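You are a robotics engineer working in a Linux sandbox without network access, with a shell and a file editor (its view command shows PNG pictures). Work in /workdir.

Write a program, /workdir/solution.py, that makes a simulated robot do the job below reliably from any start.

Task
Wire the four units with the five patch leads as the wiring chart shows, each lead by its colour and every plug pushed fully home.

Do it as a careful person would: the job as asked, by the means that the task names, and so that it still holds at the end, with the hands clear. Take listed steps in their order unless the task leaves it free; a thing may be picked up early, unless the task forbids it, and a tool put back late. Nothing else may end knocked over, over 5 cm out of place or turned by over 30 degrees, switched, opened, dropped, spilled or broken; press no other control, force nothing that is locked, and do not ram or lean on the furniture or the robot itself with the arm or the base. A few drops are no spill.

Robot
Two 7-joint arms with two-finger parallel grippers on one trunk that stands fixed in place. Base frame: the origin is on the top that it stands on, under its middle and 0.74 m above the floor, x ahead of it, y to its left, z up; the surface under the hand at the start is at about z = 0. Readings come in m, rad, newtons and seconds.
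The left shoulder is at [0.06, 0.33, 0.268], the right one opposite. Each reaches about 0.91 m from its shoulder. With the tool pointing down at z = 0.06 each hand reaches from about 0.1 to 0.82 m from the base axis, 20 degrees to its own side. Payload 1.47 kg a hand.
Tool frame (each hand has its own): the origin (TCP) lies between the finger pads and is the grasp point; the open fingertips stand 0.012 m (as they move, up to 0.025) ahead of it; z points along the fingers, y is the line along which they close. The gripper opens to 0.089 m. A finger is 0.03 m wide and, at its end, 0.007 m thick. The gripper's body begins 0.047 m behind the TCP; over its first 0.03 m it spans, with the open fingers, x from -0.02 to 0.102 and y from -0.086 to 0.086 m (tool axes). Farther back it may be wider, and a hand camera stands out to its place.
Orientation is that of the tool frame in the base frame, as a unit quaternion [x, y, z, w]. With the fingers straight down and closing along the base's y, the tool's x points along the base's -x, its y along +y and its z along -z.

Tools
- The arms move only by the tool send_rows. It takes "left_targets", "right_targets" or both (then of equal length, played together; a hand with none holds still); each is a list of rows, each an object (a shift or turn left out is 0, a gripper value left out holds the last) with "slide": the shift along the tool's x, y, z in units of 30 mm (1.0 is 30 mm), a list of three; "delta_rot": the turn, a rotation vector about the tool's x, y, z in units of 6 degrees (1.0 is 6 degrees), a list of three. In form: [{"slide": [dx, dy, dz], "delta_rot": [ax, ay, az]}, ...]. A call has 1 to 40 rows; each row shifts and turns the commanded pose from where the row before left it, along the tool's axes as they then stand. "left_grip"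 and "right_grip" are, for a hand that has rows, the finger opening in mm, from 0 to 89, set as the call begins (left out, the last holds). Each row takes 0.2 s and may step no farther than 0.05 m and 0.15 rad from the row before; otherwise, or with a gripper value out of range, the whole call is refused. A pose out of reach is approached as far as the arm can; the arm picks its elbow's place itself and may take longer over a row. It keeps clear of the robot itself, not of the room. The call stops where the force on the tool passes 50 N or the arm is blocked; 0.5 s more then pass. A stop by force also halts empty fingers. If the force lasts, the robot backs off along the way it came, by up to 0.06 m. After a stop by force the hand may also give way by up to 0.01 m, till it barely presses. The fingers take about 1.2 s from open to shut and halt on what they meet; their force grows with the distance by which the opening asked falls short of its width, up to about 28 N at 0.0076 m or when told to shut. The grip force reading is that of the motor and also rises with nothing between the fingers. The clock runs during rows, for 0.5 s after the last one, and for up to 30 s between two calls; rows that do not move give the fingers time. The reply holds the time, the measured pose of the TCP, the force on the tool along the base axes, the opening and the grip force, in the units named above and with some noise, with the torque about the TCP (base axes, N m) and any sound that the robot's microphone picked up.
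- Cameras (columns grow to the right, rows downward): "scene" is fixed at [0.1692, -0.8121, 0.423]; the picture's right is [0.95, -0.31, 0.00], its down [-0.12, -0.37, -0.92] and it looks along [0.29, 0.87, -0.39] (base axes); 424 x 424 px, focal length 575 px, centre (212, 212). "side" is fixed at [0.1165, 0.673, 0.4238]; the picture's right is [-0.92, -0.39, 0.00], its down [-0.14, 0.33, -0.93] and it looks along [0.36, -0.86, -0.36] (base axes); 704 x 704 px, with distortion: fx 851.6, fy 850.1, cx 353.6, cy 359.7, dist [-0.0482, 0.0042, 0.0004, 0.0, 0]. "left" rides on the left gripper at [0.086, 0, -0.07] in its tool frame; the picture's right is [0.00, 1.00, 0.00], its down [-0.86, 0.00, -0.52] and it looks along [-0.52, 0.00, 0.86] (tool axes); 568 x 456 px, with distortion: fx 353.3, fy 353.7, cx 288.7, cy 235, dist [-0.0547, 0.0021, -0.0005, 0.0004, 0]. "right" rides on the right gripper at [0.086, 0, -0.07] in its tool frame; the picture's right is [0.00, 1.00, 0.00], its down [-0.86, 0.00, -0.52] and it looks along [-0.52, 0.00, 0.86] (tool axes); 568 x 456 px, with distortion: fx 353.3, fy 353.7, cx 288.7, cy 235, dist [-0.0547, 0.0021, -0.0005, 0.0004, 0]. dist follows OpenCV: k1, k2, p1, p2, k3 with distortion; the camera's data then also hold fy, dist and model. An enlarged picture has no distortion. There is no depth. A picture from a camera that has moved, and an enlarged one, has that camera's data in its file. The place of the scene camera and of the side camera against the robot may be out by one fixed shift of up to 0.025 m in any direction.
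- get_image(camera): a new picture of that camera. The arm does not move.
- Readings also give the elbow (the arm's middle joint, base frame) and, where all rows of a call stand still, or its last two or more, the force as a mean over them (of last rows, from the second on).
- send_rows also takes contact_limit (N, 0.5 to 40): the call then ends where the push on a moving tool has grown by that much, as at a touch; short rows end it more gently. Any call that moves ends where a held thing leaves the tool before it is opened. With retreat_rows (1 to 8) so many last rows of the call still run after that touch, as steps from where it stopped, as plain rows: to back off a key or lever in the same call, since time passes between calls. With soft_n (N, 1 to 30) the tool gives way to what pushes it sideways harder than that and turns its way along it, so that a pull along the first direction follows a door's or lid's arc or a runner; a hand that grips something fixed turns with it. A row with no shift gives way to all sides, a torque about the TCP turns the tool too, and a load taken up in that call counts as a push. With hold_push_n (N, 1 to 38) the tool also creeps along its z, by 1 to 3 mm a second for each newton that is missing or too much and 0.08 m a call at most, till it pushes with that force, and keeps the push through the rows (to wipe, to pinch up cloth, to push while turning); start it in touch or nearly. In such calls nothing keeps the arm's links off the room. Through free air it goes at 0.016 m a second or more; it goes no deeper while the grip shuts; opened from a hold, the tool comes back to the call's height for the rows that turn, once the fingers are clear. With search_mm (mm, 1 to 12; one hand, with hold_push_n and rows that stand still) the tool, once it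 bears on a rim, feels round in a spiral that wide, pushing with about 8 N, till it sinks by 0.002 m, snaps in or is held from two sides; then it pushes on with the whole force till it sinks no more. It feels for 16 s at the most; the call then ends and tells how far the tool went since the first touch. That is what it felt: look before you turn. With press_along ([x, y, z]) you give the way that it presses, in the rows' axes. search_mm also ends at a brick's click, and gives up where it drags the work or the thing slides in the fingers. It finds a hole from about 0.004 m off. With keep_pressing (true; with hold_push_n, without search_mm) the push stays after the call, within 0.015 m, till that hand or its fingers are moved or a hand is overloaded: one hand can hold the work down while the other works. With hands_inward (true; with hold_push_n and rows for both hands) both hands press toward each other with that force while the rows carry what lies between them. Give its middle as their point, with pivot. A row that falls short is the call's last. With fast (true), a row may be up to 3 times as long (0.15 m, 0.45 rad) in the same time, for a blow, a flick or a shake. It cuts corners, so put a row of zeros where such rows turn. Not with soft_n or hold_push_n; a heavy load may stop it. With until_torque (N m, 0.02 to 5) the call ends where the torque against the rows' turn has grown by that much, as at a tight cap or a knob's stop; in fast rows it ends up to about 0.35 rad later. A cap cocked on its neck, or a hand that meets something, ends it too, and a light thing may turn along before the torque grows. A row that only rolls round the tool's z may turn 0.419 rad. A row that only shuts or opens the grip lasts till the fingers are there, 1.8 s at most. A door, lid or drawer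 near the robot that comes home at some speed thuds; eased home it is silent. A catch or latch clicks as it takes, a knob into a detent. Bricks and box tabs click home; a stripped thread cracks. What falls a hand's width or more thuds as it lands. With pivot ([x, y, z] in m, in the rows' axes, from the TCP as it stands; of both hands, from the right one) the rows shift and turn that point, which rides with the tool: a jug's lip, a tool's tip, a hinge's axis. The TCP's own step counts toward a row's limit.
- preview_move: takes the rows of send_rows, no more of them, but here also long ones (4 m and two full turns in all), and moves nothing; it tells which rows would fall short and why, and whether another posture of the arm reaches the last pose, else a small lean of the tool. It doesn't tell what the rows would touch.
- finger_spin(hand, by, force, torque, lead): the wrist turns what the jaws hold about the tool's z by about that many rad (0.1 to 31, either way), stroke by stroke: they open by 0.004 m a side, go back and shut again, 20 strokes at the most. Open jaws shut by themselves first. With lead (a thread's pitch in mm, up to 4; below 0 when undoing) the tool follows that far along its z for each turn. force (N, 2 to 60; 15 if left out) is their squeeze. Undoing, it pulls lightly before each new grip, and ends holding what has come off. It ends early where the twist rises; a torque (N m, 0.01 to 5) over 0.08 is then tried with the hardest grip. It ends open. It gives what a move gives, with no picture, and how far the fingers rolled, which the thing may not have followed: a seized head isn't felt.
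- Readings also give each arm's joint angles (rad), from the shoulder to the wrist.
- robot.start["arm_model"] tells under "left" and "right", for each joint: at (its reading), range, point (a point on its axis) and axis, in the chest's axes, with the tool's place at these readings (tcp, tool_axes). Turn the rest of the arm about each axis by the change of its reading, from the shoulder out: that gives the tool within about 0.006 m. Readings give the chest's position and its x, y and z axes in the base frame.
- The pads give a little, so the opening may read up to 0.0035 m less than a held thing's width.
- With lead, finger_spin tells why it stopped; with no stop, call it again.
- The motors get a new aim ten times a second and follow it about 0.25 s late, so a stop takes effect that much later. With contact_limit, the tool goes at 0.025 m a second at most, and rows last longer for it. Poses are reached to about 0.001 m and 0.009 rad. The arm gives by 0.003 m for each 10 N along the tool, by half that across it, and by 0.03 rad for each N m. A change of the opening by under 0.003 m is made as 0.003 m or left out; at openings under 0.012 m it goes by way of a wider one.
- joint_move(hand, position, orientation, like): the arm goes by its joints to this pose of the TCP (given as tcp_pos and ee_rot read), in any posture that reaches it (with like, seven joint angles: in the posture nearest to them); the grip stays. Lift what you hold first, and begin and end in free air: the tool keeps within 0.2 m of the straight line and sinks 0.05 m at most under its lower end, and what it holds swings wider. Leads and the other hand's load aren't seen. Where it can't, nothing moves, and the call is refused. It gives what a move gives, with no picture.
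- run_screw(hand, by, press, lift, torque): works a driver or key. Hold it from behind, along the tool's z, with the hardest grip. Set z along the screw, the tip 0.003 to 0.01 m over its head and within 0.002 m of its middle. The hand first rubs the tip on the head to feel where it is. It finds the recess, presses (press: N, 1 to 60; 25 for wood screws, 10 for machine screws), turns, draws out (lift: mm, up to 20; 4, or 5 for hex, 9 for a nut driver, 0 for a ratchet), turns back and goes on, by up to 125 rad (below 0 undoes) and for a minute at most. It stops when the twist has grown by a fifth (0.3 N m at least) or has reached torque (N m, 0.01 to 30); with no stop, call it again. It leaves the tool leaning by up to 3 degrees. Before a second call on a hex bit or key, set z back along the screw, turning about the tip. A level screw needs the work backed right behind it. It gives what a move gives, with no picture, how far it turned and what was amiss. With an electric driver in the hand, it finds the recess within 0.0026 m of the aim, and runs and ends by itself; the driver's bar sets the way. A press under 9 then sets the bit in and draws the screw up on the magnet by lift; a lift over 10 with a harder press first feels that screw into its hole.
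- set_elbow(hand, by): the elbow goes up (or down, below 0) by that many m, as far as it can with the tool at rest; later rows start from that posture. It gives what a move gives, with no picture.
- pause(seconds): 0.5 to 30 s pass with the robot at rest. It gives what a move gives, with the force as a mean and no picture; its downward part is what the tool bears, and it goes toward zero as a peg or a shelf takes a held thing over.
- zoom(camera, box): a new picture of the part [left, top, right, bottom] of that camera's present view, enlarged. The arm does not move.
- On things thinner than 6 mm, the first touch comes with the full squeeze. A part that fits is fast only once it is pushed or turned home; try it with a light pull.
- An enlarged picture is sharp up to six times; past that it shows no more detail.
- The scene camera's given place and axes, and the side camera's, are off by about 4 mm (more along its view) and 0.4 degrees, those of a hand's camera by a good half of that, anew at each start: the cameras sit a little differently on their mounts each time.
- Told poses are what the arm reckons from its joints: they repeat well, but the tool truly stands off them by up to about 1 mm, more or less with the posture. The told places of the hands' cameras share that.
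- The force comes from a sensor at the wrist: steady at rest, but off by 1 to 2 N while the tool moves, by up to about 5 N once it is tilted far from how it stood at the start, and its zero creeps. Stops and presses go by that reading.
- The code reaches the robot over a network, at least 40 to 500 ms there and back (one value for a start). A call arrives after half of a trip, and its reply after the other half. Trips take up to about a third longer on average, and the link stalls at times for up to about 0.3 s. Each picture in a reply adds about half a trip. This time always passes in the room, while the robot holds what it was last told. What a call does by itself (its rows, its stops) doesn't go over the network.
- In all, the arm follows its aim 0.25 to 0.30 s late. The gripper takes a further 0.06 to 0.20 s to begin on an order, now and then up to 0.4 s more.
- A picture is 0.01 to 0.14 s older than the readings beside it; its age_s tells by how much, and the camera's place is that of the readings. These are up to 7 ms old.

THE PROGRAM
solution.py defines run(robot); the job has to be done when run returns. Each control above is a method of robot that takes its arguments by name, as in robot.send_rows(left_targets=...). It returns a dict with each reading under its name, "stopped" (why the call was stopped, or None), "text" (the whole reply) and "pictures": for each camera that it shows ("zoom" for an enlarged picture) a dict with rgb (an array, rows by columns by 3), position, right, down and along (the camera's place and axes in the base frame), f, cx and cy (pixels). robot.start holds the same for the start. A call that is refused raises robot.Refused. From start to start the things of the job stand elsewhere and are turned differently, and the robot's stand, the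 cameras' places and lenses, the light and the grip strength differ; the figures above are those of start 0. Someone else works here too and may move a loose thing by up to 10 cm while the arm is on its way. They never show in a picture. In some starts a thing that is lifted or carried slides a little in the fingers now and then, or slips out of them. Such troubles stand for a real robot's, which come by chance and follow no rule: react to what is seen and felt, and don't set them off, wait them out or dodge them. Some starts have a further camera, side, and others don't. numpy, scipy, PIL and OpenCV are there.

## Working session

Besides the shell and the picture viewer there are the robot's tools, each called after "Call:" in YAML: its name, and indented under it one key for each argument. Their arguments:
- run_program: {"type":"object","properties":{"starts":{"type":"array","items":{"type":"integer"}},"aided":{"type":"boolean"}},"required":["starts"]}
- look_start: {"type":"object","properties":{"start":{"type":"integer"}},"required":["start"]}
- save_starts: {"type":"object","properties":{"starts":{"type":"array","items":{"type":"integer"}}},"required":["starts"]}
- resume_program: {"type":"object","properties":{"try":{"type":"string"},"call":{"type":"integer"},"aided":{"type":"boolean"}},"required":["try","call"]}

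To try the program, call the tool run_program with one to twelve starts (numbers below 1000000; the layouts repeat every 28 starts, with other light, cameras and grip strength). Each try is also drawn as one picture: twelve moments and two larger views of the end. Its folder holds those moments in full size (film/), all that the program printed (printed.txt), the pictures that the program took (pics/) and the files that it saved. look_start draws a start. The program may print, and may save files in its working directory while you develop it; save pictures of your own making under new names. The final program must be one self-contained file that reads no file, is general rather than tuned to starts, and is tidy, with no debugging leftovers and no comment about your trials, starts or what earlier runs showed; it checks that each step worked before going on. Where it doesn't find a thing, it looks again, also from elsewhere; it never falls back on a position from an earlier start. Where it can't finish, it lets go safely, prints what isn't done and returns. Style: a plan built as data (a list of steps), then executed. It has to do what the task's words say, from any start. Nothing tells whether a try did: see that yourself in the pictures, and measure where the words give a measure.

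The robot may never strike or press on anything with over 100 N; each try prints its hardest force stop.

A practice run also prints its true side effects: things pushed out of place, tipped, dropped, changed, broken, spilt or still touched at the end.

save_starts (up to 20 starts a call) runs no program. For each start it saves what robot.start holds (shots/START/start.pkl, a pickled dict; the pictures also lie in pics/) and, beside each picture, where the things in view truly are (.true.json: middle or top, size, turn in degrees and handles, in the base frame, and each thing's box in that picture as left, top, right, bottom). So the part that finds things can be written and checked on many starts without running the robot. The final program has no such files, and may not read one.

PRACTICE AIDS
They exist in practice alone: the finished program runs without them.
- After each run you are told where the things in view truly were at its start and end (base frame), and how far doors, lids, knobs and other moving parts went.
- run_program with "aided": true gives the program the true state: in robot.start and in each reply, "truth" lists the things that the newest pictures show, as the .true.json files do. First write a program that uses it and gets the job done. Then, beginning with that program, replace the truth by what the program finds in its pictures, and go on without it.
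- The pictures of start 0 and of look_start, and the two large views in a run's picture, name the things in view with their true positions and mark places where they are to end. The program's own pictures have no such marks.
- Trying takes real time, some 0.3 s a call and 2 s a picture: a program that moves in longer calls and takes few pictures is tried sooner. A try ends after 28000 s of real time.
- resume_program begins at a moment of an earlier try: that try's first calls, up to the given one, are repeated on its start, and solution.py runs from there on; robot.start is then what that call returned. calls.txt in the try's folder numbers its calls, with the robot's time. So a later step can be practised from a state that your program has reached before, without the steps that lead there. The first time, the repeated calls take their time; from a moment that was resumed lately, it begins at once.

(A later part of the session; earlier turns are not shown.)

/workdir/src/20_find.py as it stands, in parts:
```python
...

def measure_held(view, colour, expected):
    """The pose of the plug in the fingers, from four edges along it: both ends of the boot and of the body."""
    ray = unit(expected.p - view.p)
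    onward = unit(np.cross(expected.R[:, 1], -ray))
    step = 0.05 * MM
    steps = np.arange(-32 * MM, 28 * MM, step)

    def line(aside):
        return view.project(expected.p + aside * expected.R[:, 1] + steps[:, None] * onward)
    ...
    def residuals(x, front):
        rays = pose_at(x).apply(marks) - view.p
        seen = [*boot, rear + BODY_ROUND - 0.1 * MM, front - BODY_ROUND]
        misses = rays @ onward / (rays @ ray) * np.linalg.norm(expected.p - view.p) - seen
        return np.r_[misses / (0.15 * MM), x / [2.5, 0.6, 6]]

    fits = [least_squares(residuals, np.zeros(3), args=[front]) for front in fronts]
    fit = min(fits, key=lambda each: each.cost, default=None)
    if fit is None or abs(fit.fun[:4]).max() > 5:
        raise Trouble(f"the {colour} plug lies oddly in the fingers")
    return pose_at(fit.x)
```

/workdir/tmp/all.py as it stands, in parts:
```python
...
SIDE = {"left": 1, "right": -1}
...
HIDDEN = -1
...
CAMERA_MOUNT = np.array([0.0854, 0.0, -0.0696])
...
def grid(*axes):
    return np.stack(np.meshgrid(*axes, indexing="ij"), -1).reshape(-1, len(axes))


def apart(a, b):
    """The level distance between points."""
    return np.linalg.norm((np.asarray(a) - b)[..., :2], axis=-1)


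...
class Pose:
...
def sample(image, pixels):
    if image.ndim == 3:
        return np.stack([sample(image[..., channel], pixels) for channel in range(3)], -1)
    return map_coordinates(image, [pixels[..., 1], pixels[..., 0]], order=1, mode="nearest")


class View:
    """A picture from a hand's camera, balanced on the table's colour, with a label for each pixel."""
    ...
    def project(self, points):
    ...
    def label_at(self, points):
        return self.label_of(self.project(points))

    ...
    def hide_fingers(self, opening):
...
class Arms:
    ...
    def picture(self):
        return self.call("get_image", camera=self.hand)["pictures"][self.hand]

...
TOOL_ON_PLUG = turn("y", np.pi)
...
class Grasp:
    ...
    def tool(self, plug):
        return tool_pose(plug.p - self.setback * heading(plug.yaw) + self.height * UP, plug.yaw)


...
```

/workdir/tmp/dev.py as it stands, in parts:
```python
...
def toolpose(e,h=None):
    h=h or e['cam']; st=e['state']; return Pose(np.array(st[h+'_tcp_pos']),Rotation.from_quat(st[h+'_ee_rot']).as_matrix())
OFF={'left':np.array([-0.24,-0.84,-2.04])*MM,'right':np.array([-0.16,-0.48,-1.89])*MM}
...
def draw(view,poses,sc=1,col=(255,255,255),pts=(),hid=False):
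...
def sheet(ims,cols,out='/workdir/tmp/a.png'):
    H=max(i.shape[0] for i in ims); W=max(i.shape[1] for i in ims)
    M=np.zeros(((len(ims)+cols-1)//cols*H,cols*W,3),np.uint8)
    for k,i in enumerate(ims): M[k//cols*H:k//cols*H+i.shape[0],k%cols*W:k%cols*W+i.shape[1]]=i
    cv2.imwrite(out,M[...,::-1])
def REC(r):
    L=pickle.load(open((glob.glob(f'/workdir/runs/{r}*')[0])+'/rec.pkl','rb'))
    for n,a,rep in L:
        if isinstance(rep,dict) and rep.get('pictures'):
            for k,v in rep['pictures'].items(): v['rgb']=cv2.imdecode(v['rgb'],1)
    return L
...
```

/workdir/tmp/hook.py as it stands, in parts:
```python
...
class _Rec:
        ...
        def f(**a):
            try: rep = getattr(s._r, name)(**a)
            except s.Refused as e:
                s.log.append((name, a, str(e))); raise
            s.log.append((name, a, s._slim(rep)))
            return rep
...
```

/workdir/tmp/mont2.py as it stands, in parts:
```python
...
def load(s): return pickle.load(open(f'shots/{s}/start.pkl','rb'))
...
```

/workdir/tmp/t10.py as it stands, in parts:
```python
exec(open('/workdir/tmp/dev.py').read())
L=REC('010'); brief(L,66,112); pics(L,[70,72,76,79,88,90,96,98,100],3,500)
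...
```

View /workdir/tmp/a.png

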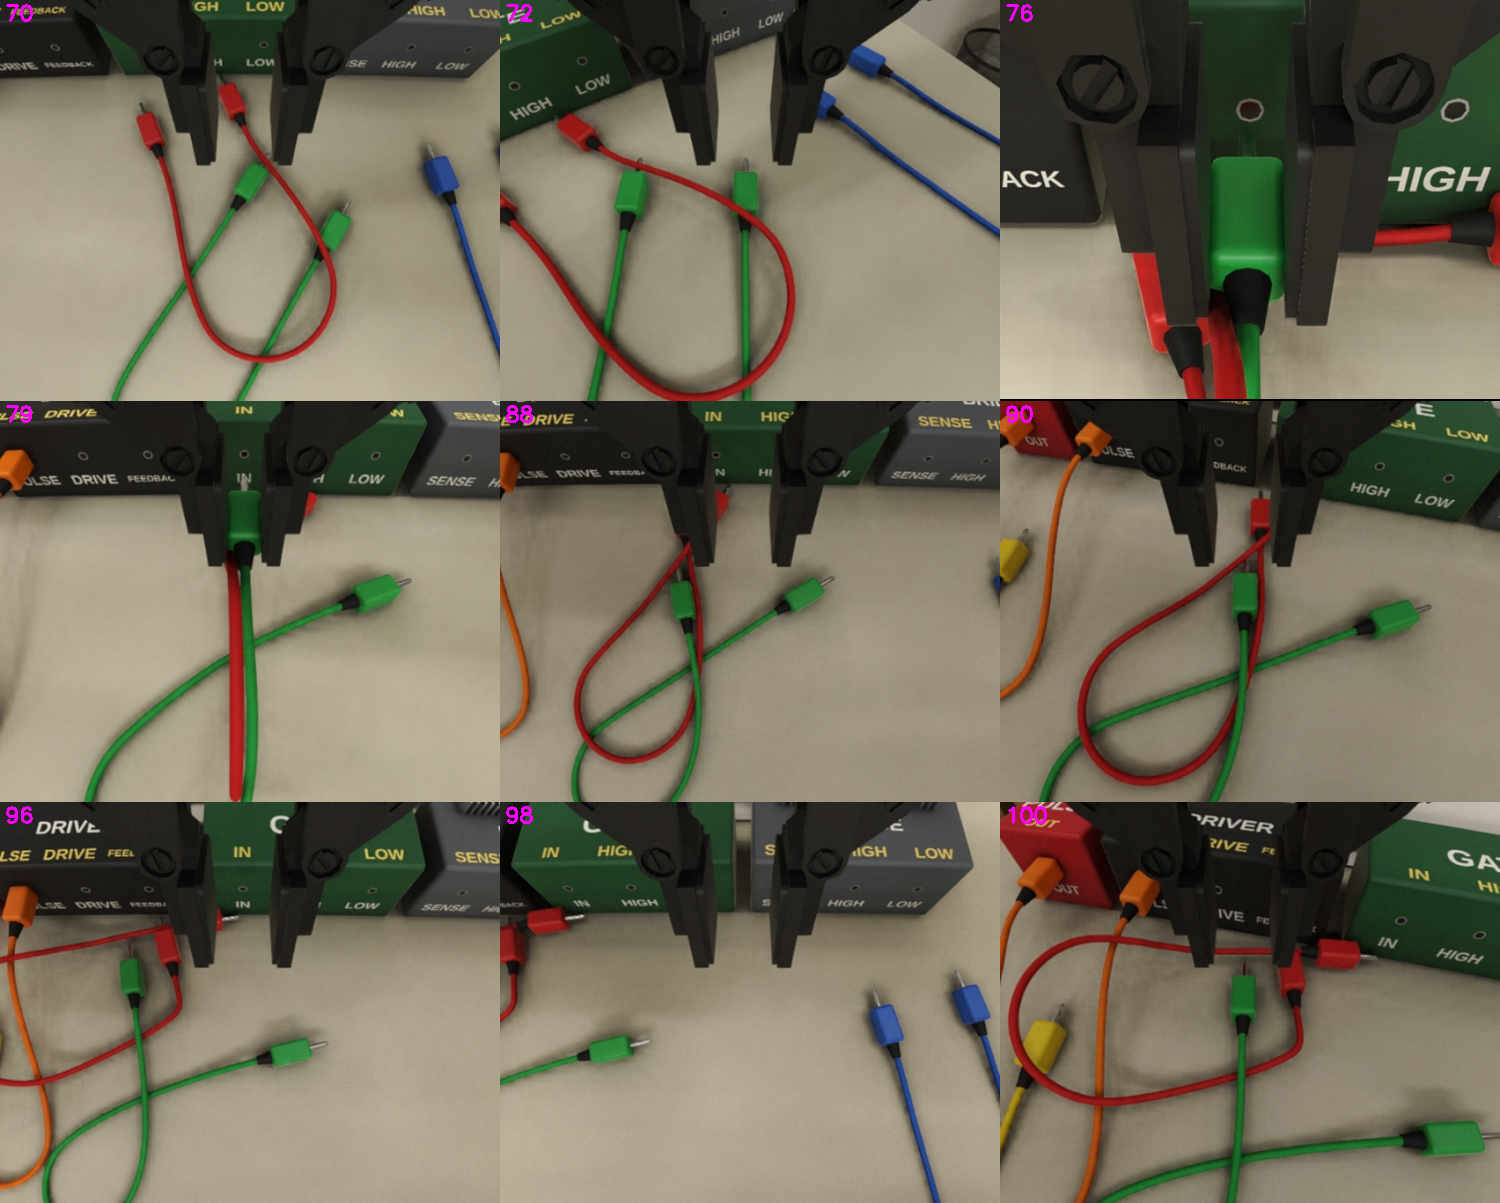

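```bash
cd /workdir && cat > tmp/t11.py <<'EOF'
exec(open('/workdir/tmp/dev.py').read())
L=REC('010')
print(L[92][2]['text']); print(L[91][2]['text'][:400])
def RV(L,i,white=None,mount=None):
    n,a,rep=L[i]; h=a['camera']; pic=list(rep['pictures'].values())[0]
    j=i
    while not (isinstance(L[j][2],dict) and h+'_tcp_pos' in L[j][2]): j-=1
    v=View(pic,L[j][2][h+'_tcp_pos'],CAMERA_MOUNT+OFF[h] if mount is None else mount,white)
    if n=='get_image': v.hide_fingers(L[j][2][h+'_width'])
    return v
w=RV(L,72).white; v=RV(L,76,w)
held=Pose(np.array([-0.006,0,0.0227]),TOOL_ON_PLUG)
import re
s=open('/workdir/src/20_find.py').read(); s=s[s.index('def measure_held'):].replace("    if fit is None or","    print(np.array(boot)*1000,rear*1000,np.array(fronts)*1000,[(f.x,f.fun) for f in fits])\n    if fit is None or")
exec(s)
try: measure_held(v,'green',v.tool@held)
except Trouble as t: print(t)
im=draw(v,[v.tool@held],2); sheet([im[::-1,::-1]],1)
EOF
python3 tmp/t11.py
```

```text
time_s: 181.2
left_tcp_pos: [0.3568, -0.0231, 0.0303]
left_ee_rot: [-0.108, 0.994, -0.001, 0.002]
left_ft_force: [-1.9, 11.0, 1.1]
left_mean force: [0.18, 0.22, -0.04]
left_moment: [-0.04, -0.01, 0.01]
left_width: 0.0144
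left_finger_force: 28.4
left_joint angles: [0.019, 0.482, 0.841, 2.25, -0.613, 0.646, -1.616]
left_elbow: [0.2261, 0.288, 0.512]
right_tcp_pos: [0.2686, -0.3798, 0.25]
right_ee_rot: [0.001, 1.0, -0.001, -0.001]
right_ft_force: [-0.3, 0.2, 0.2]
right_mean force: [-0.29, 0.2, 0.21]
right_moment: [-0.02, -0.05, 0.0]
right_width: 0.0218
right_finger_force: 0.0
right_joint angles: [-2.07, 1.482, 2.464, 2.618, -0.716, 1.89, -2.403]
right_elbow: [-0.0489, -0.599, 0.3348]
left joints allow a turn about the tool's z of: [1.745, -5.76]
chest position: [0.0001, 0.0001, 0.268]
chest axes: [[1.0, 0.0, 0.0], [0.0, 1.0, 0.0], [0.0, 0.0, 1.0]]
time_s: 175.6
left_tcp_pos: [0.357, -0.023, 0.0302]
left_ee_rot: [-0.108, 0.994, -0.001, 0.001]
left_ft_force: [0.0, 0.3, 0.0]
left_moment: [-0.05, 0.0, 0.01]
left_width: 0.0218
left_finger_force: 0.0
left_joint angles: [0.019, 0.482, 0.84, 2.25, -0.613, 0.646, -1.616]
left_elbow: [0.226, 0.2881, 0.5109]
right_tcp_pos: [0.2686, -0.3798, 0.25]
right_ee_rot: [0.001, 1.0, -0.001, -0.001]
right_ft_for
[-17.45  -7.  ] -11.149999999999403 [12.95] [(array([ 3.64, -2.4 , -5.14]), array([ 1.42,  1.64, -8.11,  5.68,  1.45, -4.  , -0.86]))]
the green plug lies oddly in the fingers
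```

View /workdir/tmp/a.png

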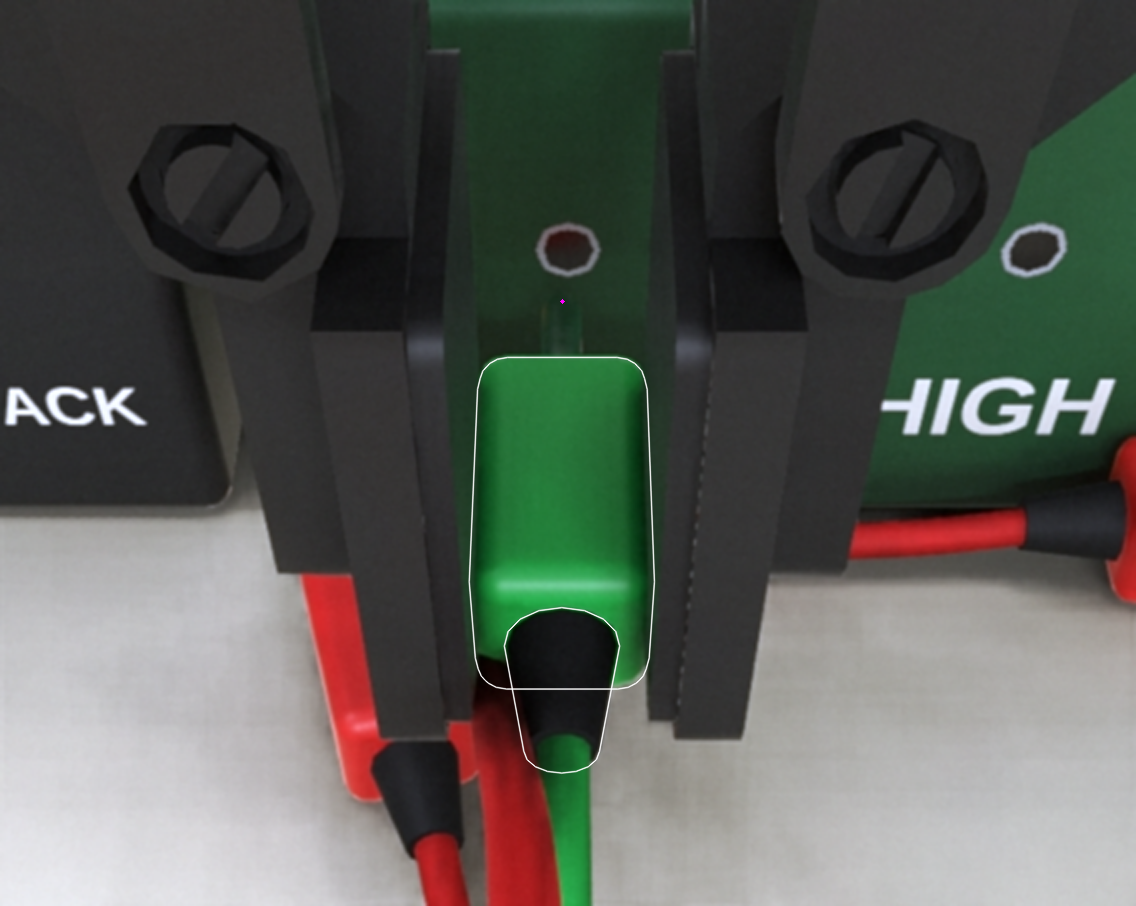

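```bash
cd /workdir && ls shots/1 shots/1/pics; cat > tmp/t12.py <<'EOF'
exec(open('/workdir/tmp/dev.py').read())
ims=[]
for s in range(28):
    st=pickle.load(open(f'/workdir/shots/{s}/start.pkl','rb'))
    xs=np.arange(0.50,0.14,-0.0018); ys=np.arange(0.36,-0.44,-0.0018)
    P=grid(xs,ys,[0.004]); out=np.zeros((len(P),3)); best=np.full(len(P),9.)
    for h in SIDE:
        v=View(st['pictures'][h],st[h+'_tcp_pos'],CAMERA_MOUNT+OFF[h]); v.hide_fingers(0.089)
        d=apart(P,v.p)+5*(v.label_at(P)==HIDDEN); c=sample(v.rgb,v.project(P))
        m=(d<best)&(d<5); out[m]=c[m]; best[m]=d[m]
    im=np.clip(out.reshape(len(xs),len(ys),3)*170,0,255).astype(np.uint8); cv2.putText(im,str(s),(3,190),0,0.6,(255,0,255),2); ims.append(im)
sheet(ims,4)
EOF
python3 tmp/t12.py
```

```text
shots/1:
pics
start.pkl

shots/1/pics:
000_left.json
000_left.png
000_left.true.json
000_right.json
000_right.png
000_right.true.json
000_scene.json
000_scene.png
000_scene.true.json
000_side.json
000_side.png
000_side.true.json
```

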